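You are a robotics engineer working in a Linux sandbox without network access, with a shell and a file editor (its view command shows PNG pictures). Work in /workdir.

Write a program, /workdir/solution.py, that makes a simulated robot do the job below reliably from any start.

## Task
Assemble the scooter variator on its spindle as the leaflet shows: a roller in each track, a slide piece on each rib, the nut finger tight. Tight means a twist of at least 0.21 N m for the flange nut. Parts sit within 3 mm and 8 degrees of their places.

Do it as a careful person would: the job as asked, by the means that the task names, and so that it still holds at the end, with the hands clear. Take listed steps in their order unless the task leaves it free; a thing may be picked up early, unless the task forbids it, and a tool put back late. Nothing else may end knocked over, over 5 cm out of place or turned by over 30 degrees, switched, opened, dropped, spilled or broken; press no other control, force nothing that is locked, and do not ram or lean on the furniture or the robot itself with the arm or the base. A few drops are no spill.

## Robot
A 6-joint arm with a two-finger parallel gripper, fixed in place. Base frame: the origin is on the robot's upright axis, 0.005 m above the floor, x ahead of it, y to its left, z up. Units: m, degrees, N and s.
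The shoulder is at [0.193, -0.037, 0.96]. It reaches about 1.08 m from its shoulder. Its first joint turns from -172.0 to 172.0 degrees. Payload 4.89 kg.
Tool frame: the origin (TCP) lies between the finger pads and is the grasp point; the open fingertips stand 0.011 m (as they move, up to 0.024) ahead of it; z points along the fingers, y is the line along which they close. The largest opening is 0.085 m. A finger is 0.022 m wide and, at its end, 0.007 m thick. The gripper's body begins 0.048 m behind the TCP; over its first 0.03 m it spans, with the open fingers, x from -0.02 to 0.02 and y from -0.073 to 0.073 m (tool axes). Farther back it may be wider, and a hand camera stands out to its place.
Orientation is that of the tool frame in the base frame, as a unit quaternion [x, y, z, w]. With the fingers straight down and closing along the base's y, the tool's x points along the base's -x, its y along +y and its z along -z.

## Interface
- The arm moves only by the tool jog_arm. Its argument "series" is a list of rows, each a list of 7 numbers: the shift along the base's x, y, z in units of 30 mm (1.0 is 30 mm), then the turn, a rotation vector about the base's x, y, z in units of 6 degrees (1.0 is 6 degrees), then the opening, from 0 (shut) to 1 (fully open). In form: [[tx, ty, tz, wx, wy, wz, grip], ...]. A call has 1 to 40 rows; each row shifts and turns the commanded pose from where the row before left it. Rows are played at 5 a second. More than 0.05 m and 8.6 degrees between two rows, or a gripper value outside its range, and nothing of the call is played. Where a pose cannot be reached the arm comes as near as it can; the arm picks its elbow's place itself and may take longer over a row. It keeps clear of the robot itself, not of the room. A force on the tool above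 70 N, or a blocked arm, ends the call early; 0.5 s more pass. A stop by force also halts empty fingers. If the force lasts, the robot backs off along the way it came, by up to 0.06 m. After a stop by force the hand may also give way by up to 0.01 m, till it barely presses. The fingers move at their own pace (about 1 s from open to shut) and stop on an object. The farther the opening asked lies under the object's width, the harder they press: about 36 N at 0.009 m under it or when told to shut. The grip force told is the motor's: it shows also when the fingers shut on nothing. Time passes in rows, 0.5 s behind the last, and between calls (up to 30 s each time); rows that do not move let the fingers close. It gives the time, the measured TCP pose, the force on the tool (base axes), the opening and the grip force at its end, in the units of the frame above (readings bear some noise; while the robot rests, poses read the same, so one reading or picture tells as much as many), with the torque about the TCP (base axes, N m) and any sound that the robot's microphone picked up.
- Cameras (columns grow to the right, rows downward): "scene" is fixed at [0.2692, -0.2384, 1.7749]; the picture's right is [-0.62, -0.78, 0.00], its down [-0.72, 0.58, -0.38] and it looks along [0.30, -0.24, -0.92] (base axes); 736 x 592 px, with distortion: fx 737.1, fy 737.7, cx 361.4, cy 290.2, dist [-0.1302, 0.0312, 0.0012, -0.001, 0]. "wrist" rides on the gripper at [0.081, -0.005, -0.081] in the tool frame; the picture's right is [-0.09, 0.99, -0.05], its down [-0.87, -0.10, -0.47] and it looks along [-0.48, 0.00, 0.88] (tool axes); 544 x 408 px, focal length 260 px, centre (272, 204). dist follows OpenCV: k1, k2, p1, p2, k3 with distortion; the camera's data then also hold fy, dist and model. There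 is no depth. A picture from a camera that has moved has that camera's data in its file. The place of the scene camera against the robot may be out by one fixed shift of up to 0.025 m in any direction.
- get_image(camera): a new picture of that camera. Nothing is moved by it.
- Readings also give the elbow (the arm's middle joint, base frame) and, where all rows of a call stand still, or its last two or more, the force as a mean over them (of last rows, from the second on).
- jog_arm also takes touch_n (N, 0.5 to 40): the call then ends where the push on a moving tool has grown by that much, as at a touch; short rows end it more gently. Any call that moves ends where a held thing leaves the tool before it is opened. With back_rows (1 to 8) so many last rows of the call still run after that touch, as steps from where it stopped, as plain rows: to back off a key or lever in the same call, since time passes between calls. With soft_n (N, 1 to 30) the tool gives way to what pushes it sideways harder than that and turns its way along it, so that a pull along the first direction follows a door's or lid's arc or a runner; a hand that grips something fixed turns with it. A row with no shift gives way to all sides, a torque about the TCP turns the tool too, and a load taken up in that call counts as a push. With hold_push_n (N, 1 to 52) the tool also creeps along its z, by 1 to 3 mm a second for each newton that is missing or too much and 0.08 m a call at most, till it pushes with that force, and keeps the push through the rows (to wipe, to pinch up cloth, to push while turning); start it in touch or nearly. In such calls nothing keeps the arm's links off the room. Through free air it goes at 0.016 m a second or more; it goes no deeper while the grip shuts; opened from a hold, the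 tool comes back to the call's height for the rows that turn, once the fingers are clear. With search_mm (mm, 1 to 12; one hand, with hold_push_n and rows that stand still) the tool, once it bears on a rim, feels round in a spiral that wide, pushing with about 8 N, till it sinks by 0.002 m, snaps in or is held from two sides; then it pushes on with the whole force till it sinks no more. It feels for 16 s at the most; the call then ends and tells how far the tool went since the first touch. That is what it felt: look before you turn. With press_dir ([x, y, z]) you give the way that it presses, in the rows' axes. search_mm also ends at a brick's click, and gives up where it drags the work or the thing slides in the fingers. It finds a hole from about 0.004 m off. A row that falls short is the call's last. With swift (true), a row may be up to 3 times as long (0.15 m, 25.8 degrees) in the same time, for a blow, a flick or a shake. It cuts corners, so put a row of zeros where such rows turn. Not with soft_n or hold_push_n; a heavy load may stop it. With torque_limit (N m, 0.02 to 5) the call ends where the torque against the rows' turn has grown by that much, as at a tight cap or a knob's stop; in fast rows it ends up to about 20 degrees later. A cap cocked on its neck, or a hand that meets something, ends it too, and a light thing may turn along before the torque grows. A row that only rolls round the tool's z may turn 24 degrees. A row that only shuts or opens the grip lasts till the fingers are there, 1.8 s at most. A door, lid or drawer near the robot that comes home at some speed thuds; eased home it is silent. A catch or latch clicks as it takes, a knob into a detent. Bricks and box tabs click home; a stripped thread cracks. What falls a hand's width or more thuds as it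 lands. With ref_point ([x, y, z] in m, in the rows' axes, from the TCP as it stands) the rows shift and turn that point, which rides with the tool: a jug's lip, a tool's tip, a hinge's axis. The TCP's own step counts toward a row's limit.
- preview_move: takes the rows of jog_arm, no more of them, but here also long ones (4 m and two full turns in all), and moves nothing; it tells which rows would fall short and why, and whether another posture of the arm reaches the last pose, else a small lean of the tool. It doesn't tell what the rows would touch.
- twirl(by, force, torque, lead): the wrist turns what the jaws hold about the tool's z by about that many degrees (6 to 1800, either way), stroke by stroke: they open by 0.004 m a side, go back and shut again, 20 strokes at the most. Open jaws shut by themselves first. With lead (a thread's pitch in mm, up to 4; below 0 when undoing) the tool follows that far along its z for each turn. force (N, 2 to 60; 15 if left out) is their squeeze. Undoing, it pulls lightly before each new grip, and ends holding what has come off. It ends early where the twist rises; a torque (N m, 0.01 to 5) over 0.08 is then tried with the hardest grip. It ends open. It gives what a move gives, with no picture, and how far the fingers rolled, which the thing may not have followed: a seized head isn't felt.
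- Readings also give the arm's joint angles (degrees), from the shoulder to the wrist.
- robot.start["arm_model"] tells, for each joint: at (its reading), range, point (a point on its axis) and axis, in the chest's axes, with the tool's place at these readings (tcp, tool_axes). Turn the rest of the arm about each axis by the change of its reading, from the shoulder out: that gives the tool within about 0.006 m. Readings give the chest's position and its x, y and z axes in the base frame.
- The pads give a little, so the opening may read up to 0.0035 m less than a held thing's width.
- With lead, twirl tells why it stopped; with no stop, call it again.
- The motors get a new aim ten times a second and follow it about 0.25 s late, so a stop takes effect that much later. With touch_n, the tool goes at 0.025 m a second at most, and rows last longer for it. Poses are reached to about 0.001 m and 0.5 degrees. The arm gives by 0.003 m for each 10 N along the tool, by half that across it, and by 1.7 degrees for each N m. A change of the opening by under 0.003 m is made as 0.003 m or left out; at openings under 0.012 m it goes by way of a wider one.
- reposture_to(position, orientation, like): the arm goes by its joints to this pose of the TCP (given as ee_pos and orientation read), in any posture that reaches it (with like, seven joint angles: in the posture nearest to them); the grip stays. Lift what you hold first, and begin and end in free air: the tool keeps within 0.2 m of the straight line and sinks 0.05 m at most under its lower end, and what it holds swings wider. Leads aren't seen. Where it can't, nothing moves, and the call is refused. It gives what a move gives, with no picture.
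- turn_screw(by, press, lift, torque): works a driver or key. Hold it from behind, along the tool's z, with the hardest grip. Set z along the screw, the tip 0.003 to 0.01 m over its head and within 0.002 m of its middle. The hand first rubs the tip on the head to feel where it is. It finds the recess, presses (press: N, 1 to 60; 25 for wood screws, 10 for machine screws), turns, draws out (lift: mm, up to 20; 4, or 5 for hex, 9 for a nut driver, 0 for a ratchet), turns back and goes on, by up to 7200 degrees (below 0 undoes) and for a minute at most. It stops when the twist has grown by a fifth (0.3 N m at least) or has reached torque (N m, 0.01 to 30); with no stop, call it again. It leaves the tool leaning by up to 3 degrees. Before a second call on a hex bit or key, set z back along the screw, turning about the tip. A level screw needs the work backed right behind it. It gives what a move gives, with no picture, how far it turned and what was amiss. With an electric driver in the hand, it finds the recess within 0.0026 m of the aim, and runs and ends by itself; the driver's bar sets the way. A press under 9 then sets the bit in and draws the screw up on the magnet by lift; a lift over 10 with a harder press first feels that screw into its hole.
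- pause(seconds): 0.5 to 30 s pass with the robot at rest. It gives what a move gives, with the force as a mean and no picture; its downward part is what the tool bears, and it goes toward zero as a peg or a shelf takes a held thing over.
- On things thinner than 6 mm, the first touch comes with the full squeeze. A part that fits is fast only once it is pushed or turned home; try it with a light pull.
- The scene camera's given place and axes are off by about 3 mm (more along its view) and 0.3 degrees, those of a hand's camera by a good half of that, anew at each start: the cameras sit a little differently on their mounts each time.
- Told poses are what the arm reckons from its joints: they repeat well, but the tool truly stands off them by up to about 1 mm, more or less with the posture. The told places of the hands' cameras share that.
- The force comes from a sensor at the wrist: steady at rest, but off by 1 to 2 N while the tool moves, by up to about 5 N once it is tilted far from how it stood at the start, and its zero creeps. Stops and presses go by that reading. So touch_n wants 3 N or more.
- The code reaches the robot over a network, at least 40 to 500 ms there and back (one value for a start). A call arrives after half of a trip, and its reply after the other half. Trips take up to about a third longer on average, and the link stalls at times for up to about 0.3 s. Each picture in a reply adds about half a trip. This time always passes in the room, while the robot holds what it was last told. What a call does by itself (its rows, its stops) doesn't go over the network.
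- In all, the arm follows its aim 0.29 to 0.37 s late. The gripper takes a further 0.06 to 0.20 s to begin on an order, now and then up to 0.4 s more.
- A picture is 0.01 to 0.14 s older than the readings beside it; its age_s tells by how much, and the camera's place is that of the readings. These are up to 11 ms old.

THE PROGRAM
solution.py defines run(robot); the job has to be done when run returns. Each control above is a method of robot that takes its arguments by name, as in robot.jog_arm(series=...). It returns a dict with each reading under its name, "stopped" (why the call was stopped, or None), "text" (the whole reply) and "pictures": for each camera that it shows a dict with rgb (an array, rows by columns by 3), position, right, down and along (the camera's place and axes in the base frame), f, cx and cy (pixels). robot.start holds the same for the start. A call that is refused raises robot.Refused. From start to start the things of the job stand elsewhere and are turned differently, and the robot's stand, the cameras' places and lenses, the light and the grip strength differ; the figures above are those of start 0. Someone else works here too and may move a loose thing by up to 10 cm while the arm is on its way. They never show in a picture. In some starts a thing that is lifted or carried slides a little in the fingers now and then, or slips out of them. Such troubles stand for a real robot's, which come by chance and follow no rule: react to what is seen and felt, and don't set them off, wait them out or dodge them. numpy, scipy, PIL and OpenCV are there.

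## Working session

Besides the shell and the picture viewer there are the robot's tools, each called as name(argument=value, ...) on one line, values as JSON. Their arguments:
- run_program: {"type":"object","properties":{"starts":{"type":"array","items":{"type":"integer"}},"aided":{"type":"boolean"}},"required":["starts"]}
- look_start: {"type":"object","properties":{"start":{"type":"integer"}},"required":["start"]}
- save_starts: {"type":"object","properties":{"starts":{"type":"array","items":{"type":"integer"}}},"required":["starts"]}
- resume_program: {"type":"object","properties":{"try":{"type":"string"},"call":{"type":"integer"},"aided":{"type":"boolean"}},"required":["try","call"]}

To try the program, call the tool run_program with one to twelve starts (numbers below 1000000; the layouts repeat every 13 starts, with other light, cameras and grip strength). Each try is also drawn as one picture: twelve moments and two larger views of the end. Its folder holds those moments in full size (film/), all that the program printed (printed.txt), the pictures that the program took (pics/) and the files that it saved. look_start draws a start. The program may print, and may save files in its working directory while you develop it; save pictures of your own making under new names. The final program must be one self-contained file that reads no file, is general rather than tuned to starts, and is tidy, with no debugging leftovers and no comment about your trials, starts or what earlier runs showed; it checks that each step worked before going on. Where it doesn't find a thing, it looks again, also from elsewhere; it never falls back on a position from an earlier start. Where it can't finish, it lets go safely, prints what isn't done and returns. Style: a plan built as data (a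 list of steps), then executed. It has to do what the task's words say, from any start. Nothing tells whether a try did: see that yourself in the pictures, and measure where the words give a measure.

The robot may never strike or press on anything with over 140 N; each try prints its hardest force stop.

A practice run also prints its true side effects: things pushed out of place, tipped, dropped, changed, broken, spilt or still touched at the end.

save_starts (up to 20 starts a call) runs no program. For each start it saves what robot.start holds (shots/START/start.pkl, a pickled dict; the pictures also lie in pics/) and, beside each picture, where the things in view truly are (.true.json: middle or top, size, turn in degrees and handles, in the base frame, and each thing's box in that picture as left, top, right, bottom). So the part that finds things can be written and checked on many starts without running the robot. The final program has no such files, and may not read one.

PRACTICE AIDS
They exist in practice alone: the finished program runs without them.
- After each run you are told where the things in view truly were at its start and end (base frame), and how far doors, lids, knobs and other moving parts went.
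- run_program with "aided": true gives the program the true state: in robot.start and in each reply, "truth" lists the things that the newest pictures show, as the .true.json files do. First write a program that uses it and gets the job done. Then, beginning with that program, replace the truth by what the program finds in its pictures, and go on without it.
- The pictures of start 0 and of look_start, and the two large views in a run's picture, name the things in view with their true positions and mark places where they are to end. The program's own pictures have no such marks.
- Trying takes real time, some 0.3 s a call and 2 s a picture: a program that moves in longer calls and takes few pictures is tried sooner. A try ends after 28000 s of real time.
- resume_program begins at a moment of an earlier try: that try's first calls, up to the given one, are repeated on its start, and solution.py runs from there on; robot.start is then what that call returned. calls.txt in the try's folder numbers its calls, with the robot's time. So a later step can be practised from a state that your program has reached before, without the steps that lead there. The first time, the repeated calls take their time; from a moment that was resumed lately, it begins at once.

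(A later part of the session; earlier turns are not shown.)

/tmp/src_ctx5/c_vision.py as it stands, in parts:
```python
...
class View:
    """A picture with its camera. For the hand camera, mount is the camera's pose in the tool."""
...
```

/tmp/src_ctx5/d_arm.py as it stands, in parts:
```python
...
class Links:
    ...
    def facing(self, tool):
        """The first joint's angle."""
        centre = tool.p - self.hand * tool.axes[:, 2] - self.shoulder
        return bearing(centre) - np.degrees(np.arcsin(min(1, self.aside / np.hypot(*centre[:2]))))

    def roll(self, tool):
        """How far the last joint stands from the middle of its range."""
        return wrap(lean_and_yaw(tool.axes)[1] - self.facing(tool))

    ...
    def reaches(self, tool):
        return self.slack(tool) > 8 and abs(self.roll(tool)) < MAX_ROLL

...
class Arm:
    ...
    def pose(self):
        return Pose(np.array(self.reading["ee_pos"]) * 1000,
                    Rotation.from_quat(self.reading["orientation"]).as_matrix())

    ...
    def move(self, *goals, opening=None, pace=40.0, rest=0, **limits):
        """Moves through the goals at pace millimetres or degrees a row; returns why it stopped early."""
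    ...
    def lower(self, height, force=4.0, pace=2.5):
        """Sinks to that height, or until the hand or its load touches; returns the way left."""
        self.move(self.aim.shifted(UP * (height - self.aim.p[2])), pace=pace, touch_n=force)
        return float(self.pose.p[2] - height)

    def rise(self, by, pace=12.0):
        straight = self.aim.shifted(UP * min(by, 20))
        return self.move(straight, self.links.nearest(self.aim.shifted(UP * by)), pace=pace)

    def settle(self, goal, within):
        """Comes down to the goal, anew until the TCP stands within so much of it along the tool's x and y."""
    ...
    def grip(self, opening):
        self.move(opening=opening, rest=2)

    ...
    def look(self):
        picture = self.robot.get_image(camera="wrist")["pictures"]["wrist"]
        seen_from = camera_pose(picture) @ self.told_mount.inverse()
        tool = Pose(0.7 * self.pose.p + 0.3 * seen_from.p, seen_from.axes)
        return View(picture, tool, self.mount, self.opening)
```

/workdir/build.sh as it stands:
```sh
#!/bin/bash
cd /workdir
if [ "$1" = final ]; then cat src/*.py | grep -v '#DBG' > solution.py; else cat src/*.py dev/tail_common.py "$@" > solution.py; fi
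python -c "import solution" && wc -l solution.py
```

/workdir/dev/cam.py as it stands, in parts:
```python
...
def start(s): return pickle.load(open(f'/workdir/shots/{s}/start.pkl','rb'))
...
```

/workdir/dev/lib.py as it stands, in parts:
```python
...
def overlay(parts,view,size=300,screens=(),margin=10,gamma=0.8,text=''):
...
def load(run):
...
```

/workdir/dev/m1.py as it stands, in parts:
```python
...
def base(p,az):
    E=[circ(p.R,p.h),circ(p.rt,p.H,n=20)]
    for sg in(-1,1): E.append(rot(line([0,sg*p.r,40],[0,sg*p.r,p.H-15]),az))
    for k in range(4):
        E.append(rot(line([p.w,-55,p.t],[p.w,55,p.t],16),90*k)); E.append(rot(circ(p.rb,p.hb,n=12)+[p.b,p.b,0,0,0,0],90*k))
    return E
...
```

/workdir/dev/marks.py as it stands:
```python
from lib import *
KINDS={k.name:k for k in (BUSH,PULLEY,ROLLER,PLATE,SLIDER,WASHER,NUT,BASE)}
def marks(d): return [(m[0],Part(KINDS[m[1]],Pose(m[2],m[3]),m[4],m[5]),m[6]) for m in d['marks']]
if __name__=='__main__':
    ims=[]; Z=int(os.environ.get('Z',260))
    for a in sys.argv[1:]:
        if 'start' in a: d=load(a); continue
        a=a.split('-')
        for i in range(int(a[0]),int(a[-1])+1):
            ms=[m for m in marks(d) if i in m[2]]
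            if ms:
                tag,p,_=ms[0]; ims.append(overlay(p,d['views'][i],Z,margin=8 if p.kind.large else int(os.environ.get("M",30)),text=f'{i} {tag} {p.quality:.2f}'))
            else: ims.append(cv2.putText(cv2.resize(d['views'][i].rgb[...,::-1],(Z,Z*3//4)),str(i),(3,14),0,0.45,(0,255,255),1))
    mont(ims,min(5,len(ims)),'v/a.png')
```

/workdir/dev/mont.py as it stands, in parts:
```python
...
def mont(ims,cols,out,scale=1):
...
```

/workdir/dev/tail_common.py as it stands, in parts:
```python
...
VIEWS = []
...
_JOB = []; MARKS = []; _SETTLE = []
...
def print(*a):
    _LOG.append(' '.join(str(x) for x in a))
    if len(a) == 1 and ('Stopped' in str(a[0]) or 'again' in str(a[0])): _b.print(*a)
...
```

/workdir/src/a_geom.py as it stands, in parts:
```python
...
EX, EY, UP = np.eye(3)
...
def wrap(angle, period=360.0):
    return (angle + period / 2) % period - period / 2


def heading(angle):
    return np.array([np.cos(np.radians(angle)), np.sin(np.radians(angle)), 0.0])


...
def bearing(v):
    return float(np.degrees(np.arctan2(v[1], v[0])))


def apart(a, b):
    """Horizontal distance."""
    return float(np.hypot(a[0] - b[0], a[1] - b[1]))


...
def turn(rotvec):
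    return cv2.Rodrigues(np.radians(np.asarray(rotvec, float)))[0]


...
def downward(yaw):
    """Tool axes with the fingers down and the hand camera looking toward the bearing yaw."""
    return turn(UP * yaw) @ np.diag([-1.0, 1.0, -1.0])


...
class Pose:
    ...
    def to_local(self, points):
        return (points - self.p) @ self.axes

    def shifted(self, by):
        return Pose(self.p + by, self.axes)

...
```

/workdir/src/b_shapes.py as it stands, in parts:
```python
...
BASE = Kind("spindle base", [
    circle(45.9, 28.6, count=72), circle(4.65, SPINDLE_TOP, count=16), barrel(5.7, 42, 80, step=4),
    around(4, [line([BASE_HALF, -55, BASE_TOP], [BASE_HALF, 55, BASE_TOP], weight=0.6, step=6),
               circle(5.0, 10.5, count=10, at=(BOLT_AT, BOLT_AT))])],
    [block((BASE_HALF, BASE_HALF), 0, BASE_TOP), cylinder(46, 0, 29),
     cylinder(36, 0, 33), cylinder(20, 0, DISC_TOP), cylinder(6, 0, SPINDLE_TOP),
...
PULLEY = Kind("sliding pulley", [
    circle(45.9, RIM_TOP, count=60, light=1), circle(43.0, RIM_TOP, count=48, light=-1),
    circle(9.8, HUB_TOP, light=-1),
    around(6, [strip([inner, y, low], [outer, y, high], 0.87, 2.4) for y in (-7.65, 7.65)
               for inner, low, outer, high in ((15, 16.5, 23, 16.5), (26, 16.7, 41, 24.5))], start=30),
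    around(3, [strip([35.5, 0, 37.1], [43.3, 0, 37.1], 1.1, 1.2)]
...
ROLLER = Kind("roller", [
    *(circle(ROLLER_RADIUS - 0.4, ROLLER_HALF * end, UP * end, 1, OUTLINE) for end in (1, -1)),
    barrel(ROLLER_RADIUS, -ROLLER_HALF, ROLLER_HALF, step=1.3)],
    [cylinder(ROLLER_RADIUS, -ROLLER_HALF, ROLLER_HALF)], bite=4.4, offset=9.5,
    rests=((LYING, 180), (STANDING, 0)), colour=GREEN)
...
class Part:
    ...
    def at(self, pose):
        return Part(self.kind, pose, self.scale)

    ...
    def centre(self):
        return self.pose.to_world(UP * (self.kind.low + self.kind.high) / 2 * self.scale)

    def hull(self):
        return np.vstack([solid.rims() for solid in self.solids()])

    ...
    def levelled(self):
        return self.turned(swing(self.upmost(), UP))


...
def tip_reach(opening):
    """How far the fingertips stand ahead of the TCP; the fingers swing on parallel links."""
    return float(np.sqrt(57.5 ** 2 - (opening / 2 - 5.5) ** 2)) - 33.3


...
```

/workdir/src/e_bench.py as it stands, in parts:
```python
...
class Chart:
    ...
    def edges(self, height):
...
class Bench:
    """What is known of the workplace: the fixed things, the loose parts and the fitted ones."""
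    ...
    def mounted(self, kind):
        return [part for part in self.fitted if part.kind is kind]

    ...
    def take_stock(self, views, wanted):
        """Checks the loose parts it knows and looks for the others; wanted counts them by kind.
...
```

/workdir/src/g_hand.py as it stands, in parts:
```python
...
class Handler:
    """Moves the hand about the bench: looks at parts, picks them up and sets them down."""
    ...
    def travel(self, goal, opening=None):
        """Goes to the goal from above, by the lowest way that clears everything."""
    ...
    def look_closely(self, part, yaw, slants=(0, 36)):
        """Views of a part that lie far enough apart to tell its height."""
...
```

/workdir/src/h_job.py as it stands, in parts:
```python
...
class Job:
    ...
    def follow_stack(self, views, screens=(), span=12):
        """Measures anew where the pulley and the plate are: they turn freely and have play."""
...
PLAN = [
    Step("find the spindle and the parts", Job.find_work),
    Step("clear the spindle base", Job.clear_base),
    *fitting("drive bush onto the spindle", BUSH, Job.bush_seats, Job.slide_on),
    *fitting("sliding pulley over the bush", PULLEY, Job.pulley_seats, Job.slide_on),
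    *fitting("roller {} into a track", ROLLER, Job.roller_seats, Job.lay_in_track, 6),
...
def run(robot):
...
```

View /workdir/v/a.png

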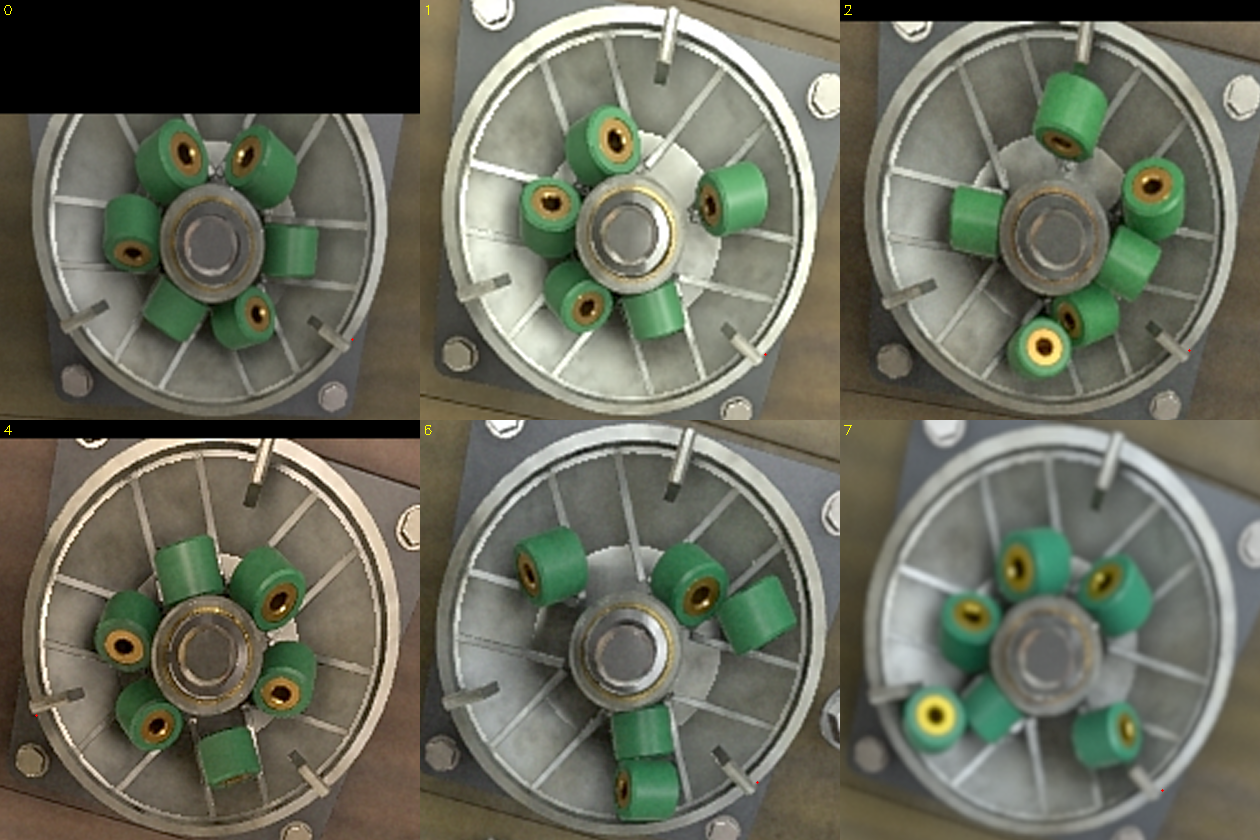

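```bash
cd /workdir && grep -E "BAD|again|true up" runs/020*/log.txt | cut -c1-170; for s in 0 1 4; do tail -4 runs/020_start$s/calls.txt | cut -c1-90; done; cat > dev/tail_resume.py <<'EOF'
def _restore(robot, run):
    d = _pickle.load(open(f'/workdir/runs/{run}/views.pkl', 'rb'))
    s0 = _pickle.load(open(f'/workdir/shots/{run.split("start")[1]}/start.pkl', 'rb'))
    st = dict(robot.start); st.setdefault('arm_model', s0['arm_model']); st['pictures'] = robot.get_image(camera='wrist')['pictures']
    robot.start.update(st)
    job = Job(robot, Counter(step.arguments[0] for step in PLAN if step.action is Job.fit_part)); _JOB.append(job)
    arm = job.arm; arm.mount.p, arm.mount.axes = d['mount']; vs = []
    for x in d['views'][:10]:
        p, a = x['told']
        vs.append(View(dict(rgb=cv2.imdecode(x['rgb'], 1), f=x['f'], cx=272, cy=204, position=p / 1000, right=a[:, 0], down=a[:, 1], along=a[:, 2]), Pose(*x['tool']), arm.mount, x['opening']))
    job.bench = Bench(Part(BASE, Pose(*d['base'][:2]), d['base'][2]), vs); job.hand = Handler(arm, job.bench); job.spindle = job.bench.base.pose
    K = {k.name: k for k in job.parts_list}
    oks = [l for l in open(f'/workdir/runs/{run}/log.txt') if 'confirm' in l]
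    job.bench.fitted = [Part(K[m[1]], Pose(m[2], m[3]), m[4]).levelled() for m, l in zip([m for m in d['marks'] if m[0] == 'confirm'], oks) if 'OK' in l and d['views'][m[6][0]]['clock'] < st['clock']]
    job.bench.footprints += [m[2] for m in d['marks']]
    return job
EOF
cat > dev/tail_poke.py <<'EOF'
def _state(job, tag):
    be = job.bench; pu, = be.mounted(PULLEY)
    V = job.hand.look_closely(pu, job.arm.links.facing(job.arm.aim), (30, 0)); job.follow_stack(V, span=50)
    be.loose = []; be.take_stock(V, Counter({ROLLER: 6})); out = []
    for p in sorted(be.loose, key=lambda p: bearing(pu.pose.to_local(p.centre()))):
        c = pu.pose.to_local(p.centre()) / be.scale; ax = p.pose.axes[:, 2] @ pu.pose.axes; ax = ax * np.sign(ax @ heading(bearing(c) + 90))
        out.append('a%.0f r%.0f z%.1f s%.0f y%.0f' % (bearing(c), np.hypot(*c[:2]), c[2], np.degrees(np.arcsin(ax[2])), wrap(bearing(ax) - bearing(c) - 90)))
    print(tag, V[-1].index, ' | '.join(out))
def _run(robot):
    job = _restore(robot, RUN); arm, hand, be = job.arm, job.hand, job.bench; pu, = be.mounted(PULLEY); s = be.scale
    _state(job, 'first'); done = []
    for mode in MODES:
        c = [p for p in be.loose if 25 < abs(90 - p.pose.tilt) < 65 and apart(p.pose.p, pu.pose.p) < 24 * s and all(abs(wrap(bearing(pu.pose.to_local(p.pose.p)) - a)) > 20 for a in done)]
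        if not c: break
        p = c[0]; done.append(bearing(pu.pose.to_local(p.pose.p))); a = bearing(p.pose.p - pu.pose.p); ax = p.pose.axes[:, 2] * np.sign(p.pose.axes[2, 2])
        side = np.sign(ax @ heading(a + 90)); t = heading(a + 90) * side; out = heading(a)
        if mode in 'AB':
            w = side if mode == 'A' else -side; f = arm.links.facing(arm.aim)
            yaw = f + wrap(a - w * 58 + 90 - f, 180); at = pu.pose.p + UP * (26.7 * s + tip_reach(33))
            hand.travel(Pose(at + UP * 45, downward(yaw)), 33); arm.settle(Pose(at + UP * 12, downward(yaw)), .5); l = arm.lower(at[2])
            r = arm.move(Pose(arm.aim.p, downward(yaw + w * 50)), pace=3, touch_n=8)
        else:
            W = 70; opts = []
            for sg in (1, -1):
                for tilt in ((-35, 35) if mode == 'C' else (-20, 20)):
                    axes = downward(a + 90 * sg) @ turn(EY * tilt)
                    corner = axes @ [-np.copysign(11, axes[2, 0]), np.sign(axes[:, 1] @ out) * (W / 2 + 3.5), tip_reach(W)]
                    if (axes[:, 2] @ t > 0) == (mode != 'C'): opts.append((abs(arm.links.roll(Pose(p.pose.p, axes))), axes, corner))
            _, axes, corner = min(opts, key=lambda o: o[0])
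            def P(y, z): return Pose(pu.pose.p + (out * 22 + t * y + UP * z) * s - corner, axes)
            hand.travel(P(11.5, 60), W); arm.settle(P(11.5, 32), .4); l = arm.lower(P(0, 16).p[2], 3, 1.5); arm.move(arm.aim.shifted(UP * .8))
            z = (arm.pose.p[2] - P(0, 0).p[2]) / s
            r = arm.move(P(5.5, z), pace=1, touch_n=10); l = z
        print(mode, 'a%.0f' % done[-1], 'left %.1f' % l, r, arm.reading['ft_force']); arm.rise(50)
        _state(job, ' ')
RUN, MODES = '020_start4', 'DCAB'
EOF
./build.sh dev/tail_resume.py dev/tail_poke.py
```

```text
runs/020_start1/log.txt:again the part slipped out of the fingers
runs/020_start2/log.txt:   STOP stopped in row 3: it sank and bears again, or is held from two sides; the commanded pose is now the measured o 171.2
runs/020_start2/log.txt:  search [-0.45 -1.02  1.12] stopped in row 3: it sank and bears again, or is held from two sides; the commanded pose is now the measured one
runs/020_start6/log.txt:   STOP stopped in row 3: it sank and bears again, or is held from two sides; the commanded pose is now the measured o 130.1
runs/020_start6/log.txt:  search [0.44 0.6  0.29] stopped in row 3: it sank and bears again, or is held from two sides; the commanded pose is now the measured one
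runs/020_start7/log.txt:  confirm BAD pulley [16, 17] q 0.06 [ 0.   -0.05 -2.77] lean 1.2 r 0.4 z 34.1 t 110.9
runs/020_start7/log.txt:  confirm BAD pulley [18, 19] q 0.04 [-0.16 -1.17 -1.1 ] lean 2.1 r 0.7 z 35.7 t 115.7
runs/020_start7/log.txt:  confirm BAD pulley [20, 21] q 0.05 [1.18 1.9  0.69] lean 3.9 r 1.2 z 37.5 t 122.1
181 375.5 s get_image
182 377.8 s jog_arm
183 378.2 s get_image
184 381.3 s jog_arm
174 295.4 s get_image
175 297.2 s jog_arm
176 297.3 s get_image
177 299.9 s jog_arm
219 390.9 s get_image
220 392.7 s jog_arm
221 392.8 s get_image
222 395.5 s jog_arm
2085 solution.py
```

resume_program(try="020_start4", call=221)

```text
start 4: the program ran to its end; ended at 513 s after 59 calls; force stops 0; side effects: none; picture: runs/021_start4/film.png
truly, at the start (base frame, m): steel drive bush middle [0.62, 0.097, 0.758], turned 99.0 degrees; sliding pulley middle [0.633, 0.399, 0.761], turned -140.0 degrees; green roller middle [0.725, 0.079, 0.759], turned 56.0 degrees; green roller middle [0.77, 0.164, 0.759], turned 6.0 degrees; green roller middle [0.925, 0.155, 0.749], turned -106.0 degrees; green roller middle [0.865, -0.005, 0.747], turned 53.0 degrees; green roller middle [0.619, 0.181, 0.749], turned -61.0 degrees; green roller middle [0.833, 0.33, 0.755], turned -138.0 degrees; gold ramp plate middle [0.88, 0.398, 0.748], turned -92.0 degrees; white slide piece middle [0.686, 0.208, 0.749], turned -70.0 degrees; white slide piece middle [0.85, 0.269, 0.755], turned -34.0 degrees; white slide piece middle [0.696, 0.244, 0.749], turned 109.0 degrees; black thrust washer middle [0.751, 0.037, 0.754], turned -99.0 degrees; flange nut middle [0.686, 0.305, 0.747], turned -3.0 degrees
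truly, at the end (base frame, m): steel drive bush middle [0.795, 0.269, 0.798], turned 114.0 degrees; sliding pulley middle [0.796, 0.268, 0.801], turned 147.0 degrees; green roller middle [0.794, 0.246, 0.802], turned 54.0 degrees; green roller middle [0.777, 0.259, 0.802], turned -63.0 degrees; green roller middle [0.814, 0.255, 0.802], turned -175.0 degrees; green roller middle [0.814, 0.278, 0.802], turned -63.0 degrees; green roller middle [0.777, 0.279, 0.802], turned 120.0 degrees; green roller middle [0.796, 0.291, 0.802], turned 28.0 degrees; gold ramp plate middle [0.88, 0.398, 0.748], turned -92.0 degrees; white slide piece middle [0.686, 0.208, 0.749], turned -70.0 degrees; white slide piece middle [0.913, 0.221, 0.749], turned -62.0 degrees; white slide piece middle [0.696, 0.244, 0.749], turned 109.0 degrees; flange nut middle [0.686, 0.305, 0.747], turned -3.0 degrees; scooter variator leaflet middle [1.065, 0.205, 0.864], turned -94.0 degrees
```

```bash
cd /workdir; grep -v "stock\|pulley" runs/021_start4/log.txt | cut -c1-220; sed -n '/pick sliding/,/pick roller/p' runs/020_start7/log.txt | cut -c1-170; python dev/marks.py 020_start7 15-17 21-22 28-29
```

```text
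first 1 a-148 r21 z21.2 s-48 y-7 | a-90 r20 z21.3 s-5 y90 | a-31 r21 z20.0 s43 y2 | a29 r21 z21.1 s54 y7 | a90 r26 z21.9 s13 y-86 | a151 r21 z19.5 s-45 y-0
D a29 left 16.5 None [4.2, 0.1, 1.8]
  3 a-148 r21 z21.2 s-47 y-6 | a-90 r20 z20.7 s5 y-90 | a-31 r21 z20.1 s45 y1 | a27 r21 z21.4 s37 y5 | a90 r18 z22.1 s-17 y-90 | a151 r21 z19.6 s-42 y-2
   NOTE out of reach, approached as far as the arm can row 12 (row 12: joint 3 at its end (1 is at the shoulder); short by 0.018 m and 0.0 degrees) 435.1
   NOTE out of reach, approached as far as the arm can row 6 (row 6: joint 3 at its end (1 is at the shoulder); short by 0.014 m and 0.0 degrees) 437.0
   NOTE out of reach, approached as far as the arm can row 5 (row 5: joint 3 at its end (1 is at the shoulder); short by 0.013 m and 0.0 degrees) 438.8
   NOTE out of reach, approached as far as the arm can row 5 (row 5: joint 3 at its end (1 is at the shoulder); short by 0.013 m and 0.0 degrees) 440.7
   NOTE out of reach, approached as far as the arm can row 5 (row 5: joint 3 at its end (1 is at the shoulder); short by 0.014 m and 0.0 degrees) 442.5
   NOTE out of reach, approached as far as the arm can row 5 (row 5: joint 3 at its end (1 is at the shoulder); short by 0.013 m and 0.0 degrees) 444.2
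   NOTE out of reach, approached as far as the arm can row 5 (row 5: joint 3 at its end (1 is at the shoulder); short by 0.013 m and 0.0 degrees) 446.1
   NOTE out of reach, approached as far as the arm can row 5 (row 5: joint 3 at its end (1 is at the shoulder); short by 0.013 m and 0.0 degrees) 448.0
   NOTE out of reach, approached as far as the arm can row 5 (row 5: joint 3 at its end (1 is at the shoulder); short by 0.013 m and 0.0 degrees) 449.7
   NOTE out of reach, approached as far as the arm can row 5 (row 5: joint 3 at its end (1 is at the shoulder); short by 0.013 m and 0.0 degrees) 451.6
   NOTE out of reach, approached as far as the arm can row 5 (row 5: joint 3 at its end (1 is at the shoulder); short by 0.013 m and 0.0 degrees) 453.4
   NOTE out of reach, approached as far as the arm can row 5 (row 5: joint 3 at its end (1 is at the shoulder); short by 0.013 m and 0.0 degrees) 455.1
   NOTE out of reach, approached as far as the arm can row 21 (row 21: joint 3 at its end (1 is at the shoulder); short by 0.007 m and 0.0 degrees) 463.3
C a-148 left 31.6 None [-1.0, 1.7, 1.7]
  5 a-148 r21 z21.4 s-47 y-7 | a-90 r20 z21.5 s-5 y90 | a-32 r21 z22.3 s56 y4 | a27 r21 z20.6 s35 y5 | a90 r19 z21.3 s8 y89 | a151 r22 z19.8 s-42 y-4
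A a151 left 3.9 None [0.8, 0.0, 0.6]
  7 a-148 r21 z21.3 s-47 y-7 | a-90 r20 z21.3 s5 y-89 | a-31 r21 z20.3 s43 y2 | a27 r21 z20.5 s35 y6 | a90 r20 z20.1 s-1 y88 | a151 r22 z19.8 s-45 y-3
B a-31 left 3.9 None [0.8, 0.7, 0.6]
  9 a-148 r21 z20.3 s-37 y-4 | a-90 r20 z21.1 s-5 y89 | a-31 r21 z20.3 s43 y3 | a27 r21 z20.7 s36 y3 | a90 r19 z21.0 s-7 y-90 | a151 r21 z21.4 s-53 y-6
real 105 s, cpu 24 s
pick sliding pulley final True lean [-0.  0.  0.] roll 3 open 35.1 tips 20.6
  left -0.4 width 27.1 view 24 q 0.76 before [-0.25  0.02 23.54] after [-0.49 -0.08 23.56] dyaw 0.0
  in hand 25 [-0.17 -0.05  0.52] [ 0.    0.29 -0.  ] q 0.72 0.75 px 0.4 open 27.1 
  over [ 0.24  0.01 63.75] roll -14 lean [-0.05 -0.12  0.  ]
  bears, left 1.65 [-0.39  0.01  1.65] stopped in row 28: the force o
  confirm OK pulley [26, 27] q 0.69 [-0.32 -0.44  1.42] lean 0.5 r 0.6 z 38.2 t 162.3
inspect roller [28, 29] q 0.90 moved [-0.43 -0.28  0.59] foot 1.0 lean 0.1 tilt 90
pick roller final True lean [-0. -0.  0.] roll 43 open 20.7 tips 11.9
```

View /workdir/v/a.png

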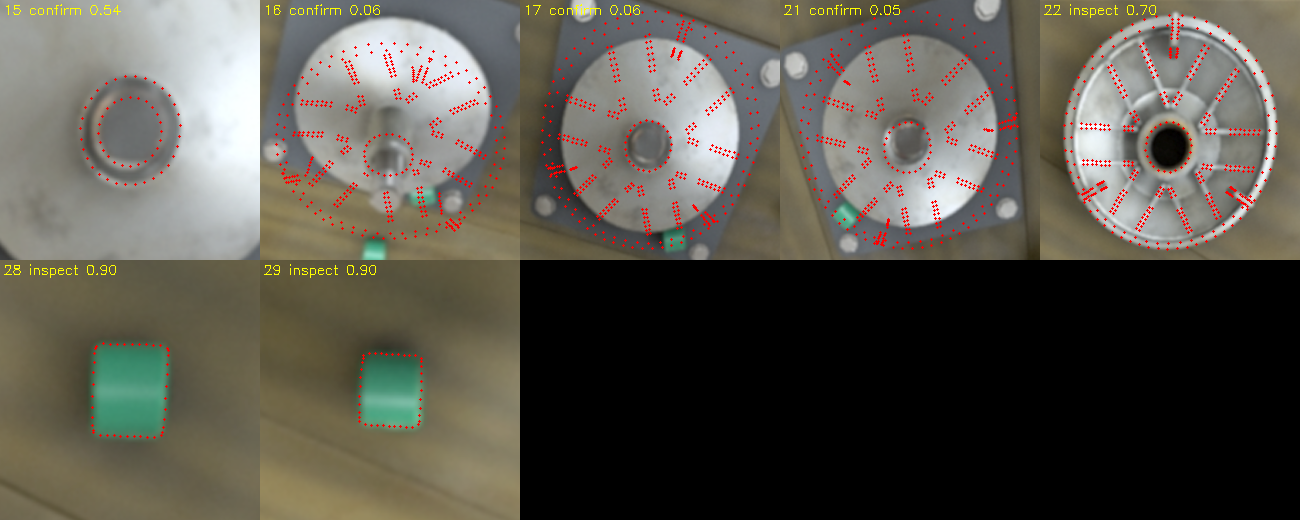

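```bash
cd /workdir && grep "pulley" runs/021_start4/log.txt; python - <<'EOF'
import pickle,re
for s in (0,1,4):
    d=pickle.load(open(f'runs/020_start{s}/views.pkl','rb')); calls=[l.split() for l in open(f'runs/020_start{s}/calls.txt') if l[0].isdigit()]
    out=[]
    for l in open(f'runs/020_start{s}/log.txt'):
        if l.startswith('DROP'):
            t=d['views'][int(l.split()[-1])-1]['clock']; out.append(next(int(c[0]) for c in calls if float(c[1])>=t-0.01)+4)
    print(s,out)
EOF
cd dev; cat > t_x.py <<'EOF'
from marks import *
ims=[]
for s in (0,1,4):
    d=load(f'020_start{s}'); M=marks(d); p=[m[1] for m in M if m[1].kind is PULLEY][-1]; PULLEY.edges=PULLEY.edges[:1]
    for m in ([m for m in M if m[0]=='hold' and m[1].kind is ROLLER]*2)[1:6]: ims.append(overlay(p,d['views'][m[2][0]],280,margin=-15,text=str(s)))
mont(ims,5,'/workdir/v/a.png')
EOF
python t_x.py
```

```text
     pulley [0.19 0.84] 0.2 q 0.68
     pulley [ 0.74 -0.18] -4.9 q 0.69
     pulley [1.09 0.01] 0.3 q 0.67
     pulley [ 1.04 -0.11] 0.3 q 0.68
     pulley [ 1.21 -0.02] 0.1 q 0.68
0 [95, 111, 129, 145, 163, 179]
1 [100, 122, 140, 156, 172]
4 [115, 132, 148, 164, 181, 217]
```

View /workdir/v/a.png

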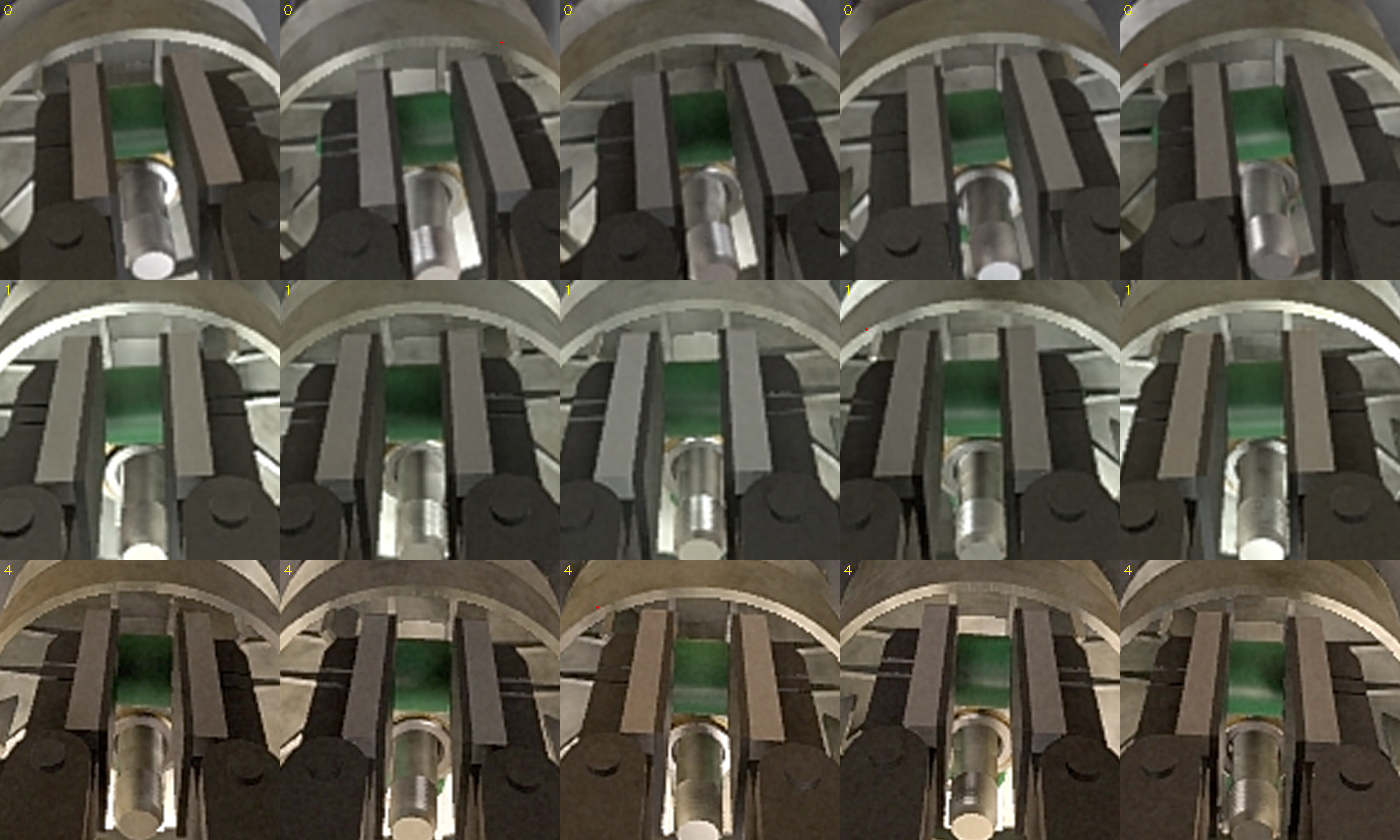

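```bash
cd /workdir && python - <<'EOF'
s=open('dev/tail_poke.py').read()
s=s[:s.index('def _run(robot)')].replace('Counter({ROLLER: 6})','Counter({ROLLER: N})')+'''def _run(robot):
    job = _restore(robot, RUN); arm, hand, be = job.arm, job.hand, job.bench; pu, = be.mounted(PULLEY); s = be.scale
    _state(job, 'first')
    for mode in MODES:
        c = [p for p in be.loose if 25 < abs(90 - p.pose.tilt) < 65 and apart(p.pose.p, pu.pose.p) < 24 * s]
        if not c: break
        p = min(c, key=lambda p: bearing(pu.pose.to_local(p.pose.p))); a0 = bearing(pu.pose.to_local(p.pose.p)); a = pu.pose.yaw + a0 - wrap(a0 - 30, 60); ax = p.pose.axes[:, 2] * np.sign(p.pose.axes[2, 2])
        side = np.sign(ax @ heading(a + 90)); t = heading(a + 90) * side; out = heading(a); f = arm.links.facing(arm.aim); r = ''
        if mode in 'AB':
            w = side if mode == 'A' else -side; W = 80
            def P(ang, z): return Pose(pu.pose.p + heading(ang) * (17 * s - W / 2) + UP * (z * s + tip_reach(W)), downward(ang + 90 + flip))
            flip = f + wrap(a + 90 - f, 180) - a - 90
            hand.travel(P(a - w * 55, 70), W); arm.settle(P(a - w * 55, 38), .5); l = arm.lower(P(0, 26.7).p[2])
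            r = arm.move(*[P(a - w * k, 26.7 + l) for k in range(52, 8, -3)], pace=4, touch_n=8)
        elif mode == 'E':
            axes = downward(f + wrap(a - f, 180))
            def P(x, y, z): return Pose(pu.pose.p + (out * x + t * y + UP * z) * s + out * 11 + UP * tip_reach(0), axes)
            hand.travel(P(14.5, 0, 70), 0); arm.settle(P(14.5, 0, 36), .4); l = arm.lower(P(0, 0, 26).p[2], 3, 1)
            r = arm.move(arm.aim.shifted(out * 6 + t), arm.aim.shifted(out * 18 + t * 3 + UP * 2), pace=0.5, hold_push_n=3)
        else:
            W = 70; opts = []
            for sg in (1, -1):
                for tilt in (-30, 30):
                    axes = downward(a + 90 * sg) @ turn(EY * tilt)
                    corner = axes @ [-np.copysign(11, axes[2, 0]), np.sign(axes[:, 1] @ out) * (W / 2 + 3.5), tip_reach(W)]
                    if arm.links.reaches(Pose(p.pose.p - corner + UP * 35, axes)): opts.append((abs(arm.links.roll(Pose(p.pose.p, axes))) + 300 * (axes[:, 2] @ t > 0), axes, corner))
            _, axes, corner = min(opts, key=lambda o: o[0])
            def P(y, z): return Pose(pu.pose.p + (out * 21.5 + t * y + UP * z) * s - corner, axes)
            hand.travel(P(7.5, 55), W); arm.settle(P(7.5, 32), .4); l = arm.lower(P(0, 18).p[2], 3, 1); arm.look()
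            r = arm.move(P(5.5, 17.5), pace=0.7, touch_n=10)
        arm.look()
        print(mode, 'a%.0f' % a0, 'left %.1f' % l, r, arm.reading['ft_force'], len(VIEWS) - 1); arm.rise(50)
        _state(job, ' ')
RUN, MODES, N = '020_start4', 'CEAB', 2
'''
open('dev/tail_poke.py','w').write(s)
EOF
./build.sh dev/tail_resume.py dev/tail_poke.py
```

```text
2091 solution.py
```

resume_program(try="020_start4", call=132)

```text
start 4: the program ran to its end; ended at 341 s after 49 calls; force stops 0; side effects: none; picture: runs/022_start4/film.png
truly, at the start (base frame, m): steel drive bush middle [0.62, 0.097, 0.758], turned 99.0 degrees; sliding pulley middle [0.633, 0.399, 0.761], turned -140.0 degrees; green roller middle [0.725, 0.079, 0.759], turned 56.0 degrees; green roller middle [0.77, 0.164, 0.759], turned 6.0 degrees; green roller middle [0.925, 0.155, 0.749], turned -106.0 degrees; green roller middle [0.865, -0.005, 0.747], turned 53.0 degrees; green roller middle [0.619, 0.181, 0.749], turned -61.0 degrees; green roller middle [0.833, 0.33, 0.755], turned -138.0 degrees; gold ramp plate middle [0.88, 0.398, 0.748], turned -92.0 degrees; white slide piece middle [0.686, 0.208, 0.749], turned -70.0 degrees; white slide piece middle [0.85, 0.269, 0.755], turned -34.0 degrees; white slide piece middle [0.696, 0.244, 0.749], turned 109.0 degrees; black thrust washer middle [0.751, 0.037, 0.754], turned -99.0 degrees; flange nut middle [0.686, 0.305, 0.747], turned -3.0 degrees
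truly, at the end (base frame, m): steel drive bush middle [0.796, 0.268, 0.798], turned 128.0 degrees; sliding pulley middle [0.796, 0.268, 0.801], turned 162.0 degrees; green roller middle [0.725, 0.079, 0.759], turned 56.0 degrees; green roller middle [0.781, 0.255, 0.802], turned -48.0 degrees; green roller middle [0.817, 0.261, 0.802], turned -131.0 degrees; green roller middle [0.619, 0.181, 0.749], turned -61.0 degrees; green roller middle [0.833, 0.33, 0.755], turned -138.0 degrees; gold ramp plate middle [0.88, 0.398, 0.748], turned -92.0 degrees; white slide piece middle [0.686, 0.208, 0.749], turned -70.0 degrees; white slide piece middle [0.913, 0.221, 0.749], turned -62.0 degrees; white slide piece middle [0.696, 0.244, 0.749], turned 109.0 degrees; flange nut middle [0.686, 0.305, 0.747], turned -3.0 degrees; scooter variator leaflet middle [1.065, 0.205, 0.864], turned -94.0 degrees
```

```bash
cd /workdir && grep -v "stock" runs/022_start4/log.txt | cut -c1-160
```

```text
     pulley [0.15 0.96] 0.1 q 0.75
first 1 a-90 r20 z21.0 s-4 y90 | a29 r21 z21.2 s51 y5
C a29 left 6.4 stopped in row 11: the force on the tool changed by as much as was asked; the commanded pose now lies on the row's line, as far along as the tool
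     pulley [ 0.26 -0.14] -1.2 q 0.75
  5 a-90 r20 z20.8 s4 y-90 | a30 r21 z20.7 s53 y2
E a30 left 3.9 None [-0.9, 1.1, 3.1] 6
     pulley [0.34 0.03] -0.3 q 0.76
  8 a-90 r20 z21.1 s-5 y89 | a29 r21 z21.2 s53 y8
A a29 left -0.2 None [0.8, -1.4, 1.9] 9
     pulley [-0.45  0.59] 31.4 q 0.78
  11 a-90 r20 z20.8 s-3 y90 | a29 r21 z21.3 s49 y2
B a29 left 0.2 None [0.2, 1.0, 3.5] 12
     pulley [0.92 0.61] 14.6 q 0.76
  14 a-90 r20 z20.4 s-5 y90 | a29 r21 z20.7 s53 y3
real 90 s, cpu 16 s
```

```bash
cd /workdir/dev && cat > t_x.py <<'EOF'
from marks import *
ims=[]; d=load(sys.argv[1]); p=Part(PULLEY,d['base'].pose.shifted(UP*38),1); PULLEY.edges=PULLEY.edges[:1]
for i in map(int,sys.argv[2:]): ims.append(overlay(p,d['views'][i],400,margin=-5,text=str(i)))
mont(ims,min(4,len(ims)) if len(ims)!=6 else 3,'/workdir/v/a.png')
EOF
cp t_x.py t_pul.py; python t_pul.py 022_start4 1 2 3 6 9 12
```

```text
(no output)
```

View /workdir/v/a.png

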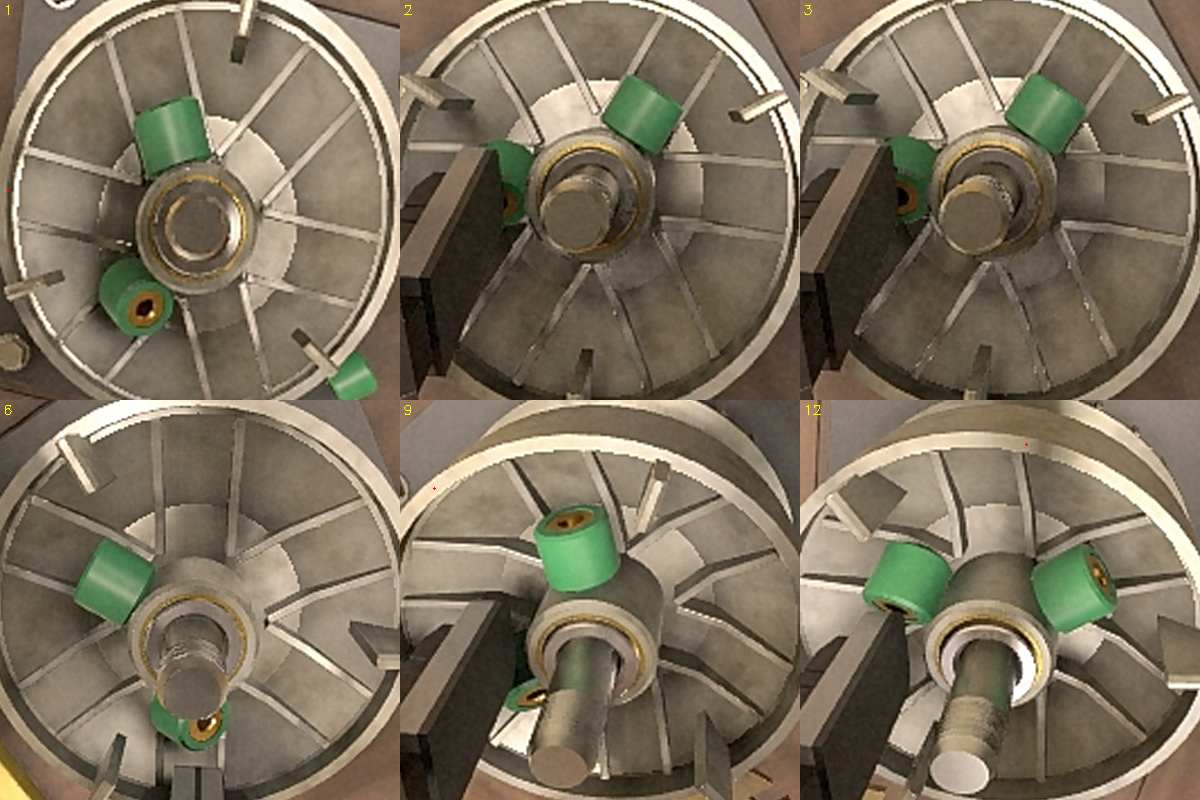

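```bash
cd /workdir && python - <<'EOF'
s=open('dev/tail_poke.py').read()
s=s[:s.index('def _run(robot)')]+'''def _run(robot):
    job = _restore(robot, RUN); arm, hand, be = job.arm, job.hand, job.bench; pu, = be.mounted(PULLEY); s = be.scale
    _state(job, 'first')
    for p in list(be.loose):
        a0 = bearing(pu.pose.to_local(p.pose.p)); a = pu.pose.yaw + a0 - wrap(a0 - 30, 60); out = heading(a); f = arm.links.facing(arm.aim)
        axes = downward(f + wrap(a - f, 180))
        if apart(p.pose.p, pu.pose.p) > 24 * s or p.hull()[:, 2].max() - pu.pose.p[2] < 27 * s: continue
        for z in (26.2, 24, 22, 20):
            W = 2 * (30.3 - z) + 1 if abs(90 - p.pose.tilt) > 20 else 2 * np.sqrt(7.5 ** 2 - max(0, z - 21) ** 2) + 1
            W = min(W, 20.2); x = np.sqrt(13.7 ** 2 - (W / 2 - 1.5) ** 2) + 11
            def P(z): return Pose(pu.pose.p + out * (x - 11) * s + out * 11 + UP * (z * s + tip_reach(W)), axes)
            hand.travel(P(70), W * s); arm.grip(W * s); arm.settle(P(41), (.25, .3)); l = arm.lower(P(z).p[2], 4, 1); arm.look()
            arm.grip(max(0, W - 6)); o = arm.opening; F = arm.reading['ft_force']; arm.move(arm.aim.shifted(UP * 22), pace=2); arm.look()
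            print('a%.0f z%.0f W%.1f left %.1f' % (a0, z, W, l), 'closed %.1f' % o, F, 'after %.1f' % arm.opening, arm.holds, len(VIEWS) - 1)
            if arm.holds:
                arm.rise(20); arm.move(arm.aim.shifted(out * 55), pace=8); arm.move(arm.aim.shifted(-UP * 85), pace=8); print('still', arm.holds); arm.grip(30); arm.rise(60); break
            arm.rise(30)
    _state(job, 'end')
RUN, N = '020_start4', 2
'''
open('dev/tail_poke.py','w').write(s)
EOF
./build.sh dev/tail_resume.py dev/tail_poke.py
```

```text
2076 solution.py
```

resume_program(try="020_start4", call=132)

```text
start 4: the program ran to its end; ended at 402 s after 103 calls; force stops 0; side effects: none; picture: runs/023_start4/film.png
truly, at the start (base frame, m): steel drive bush middle [0.62, 0.097, 0.758], turned 99.0 degrees; sliding pulley middle [0.633, 0.399, 0.761], turned -140.0 degrees; green roller middle [0.725, 0.079, 0.759], turned 56.0 degrees; green roller middle [0.77, 0.164, 0.759], turned 6.0 degrees; green roller middle [0.925, 0.155, 0.749], turned -106.0 degrees; green roller middle [0.865, -0.005, 0.747], turned 53.0 degrees; green roller middle [0.619, 0.181, 0.749], turned -61.0 degrees; green roller middle [0.833, 0.33, 0.755], turned -138.0 degrees; gold ramp plate middle [0.88, 0.398, 0.748], turned -92.0 degrees; white slide piece middle [0.686, 0.208, 0.749], turned -70.0 degrees; white slide piece middle [0.85, 0.269, 0.755], turned -34.0 degrees; white slide piece middle [0.696, 0.244, 0.749], turned 109.0 degrees; black thrust washer middle [0.751, 0.037, 0.754], turned -99.0 degrees; flange nut middle [0.686, 0.305, 0.747], turned -3.0 degrees
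truly, at the end (base frame, m): steel drive bush middle [0.796, 0.27, 0.798], turned 119.0 degrees; sliding pulley middle [0.796, 0.269, 0.801], turned 152.0 degrees; green roller middle [0.725, 0.079, 0.759], turned 56.0 degrees; green roller middle [0.719, 0.226, 0.747], turned -128.0 degrees; green roller middle [0.815, 0.259, 0.802], turned -167.0 degrees; green roller middle [0.619, 0.181, 0.749], turned -61.0 degrees; green roller middle [0.833, 0.33, 0.755], turned -138.0 degrees; gold ramp plate middle [0.88, 0.398, 0.748], turned -92.0 degrees; white slide piece middle [0.686, 0.208, 0.749], turned -70.0 degrees; white slide piece middle [0.913, 0.221, 0.749], turned -62.0 degrees; white slide piece middle [0.696, 0.244, 0.749], turned 109.0 degrees; flange nut middle [0.686, 0.305, 0.747], turned -3.0 degrees; scooter variator leaflet middle [1.065, 0.205, 0.864], turned -94.0 degrees
```

```bash
cd /workdir && grep -v "stock" runs/023_start4/log.txt | cut -c1-160
```

```text
     pulley [0.2  0.84] 0.1 q 0.75
first 1 a-90 r19 z20.5 s6 y89 | a29 r21 z21.1 s54 y7
a-90 z26 W11.8 left -0.8 closed 5.2 [-0.4, 0.3, 4.8] after 4.8 False 3
   STOP stopped in row 2: the held thing left the tool; the commanded pose is now the measured one 278.8
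a-90 z24 W14.7 left 0.2 closed 8.0 [0.2, 0.8, 0.7] after 8.0 False 5
a-90 z22 W15.9 left 11.6 closed 10.0 [0.7, 0.2, 0.0] after 10.0 False 7
a-90 z20 W16.0 left 0.5 closed 15.6 [0.3, 0.4, 2.9] after 15.6 True 9
still True
   STOP stopped in row 5: the held thing left the tool; the commanded pose is now the measured one 343.9
a29 z26 W9.2 left 1.7 closed 0.0 [0.8, 0.1, 7.4] after 4.0 False 11
   STOP stopped in row 5: the held thing left the tool; the commanded pose is now the measured one 357.6
a29 z24 W13.6 left -0.4 closed 2.0 [1.1, -1.2, 7.9] after 8.0 False 13
a29 z22 W17.6 left 16.6 closed 12.0 [0.7, 0.6, 1.0] after 12.0 False 15
a29 z20 W20.2 left 18.6 closed 14.0 [0.9, 0.2, 0.2] after 14.0 False 17
     pulley [-0.2   0.59] 5.3 q 0.77
end 19 a29 r21 z20.8 s52 y8 | a116 r70 z-30.8 s-0 y-19
real 99 s, cpu 7 s
```

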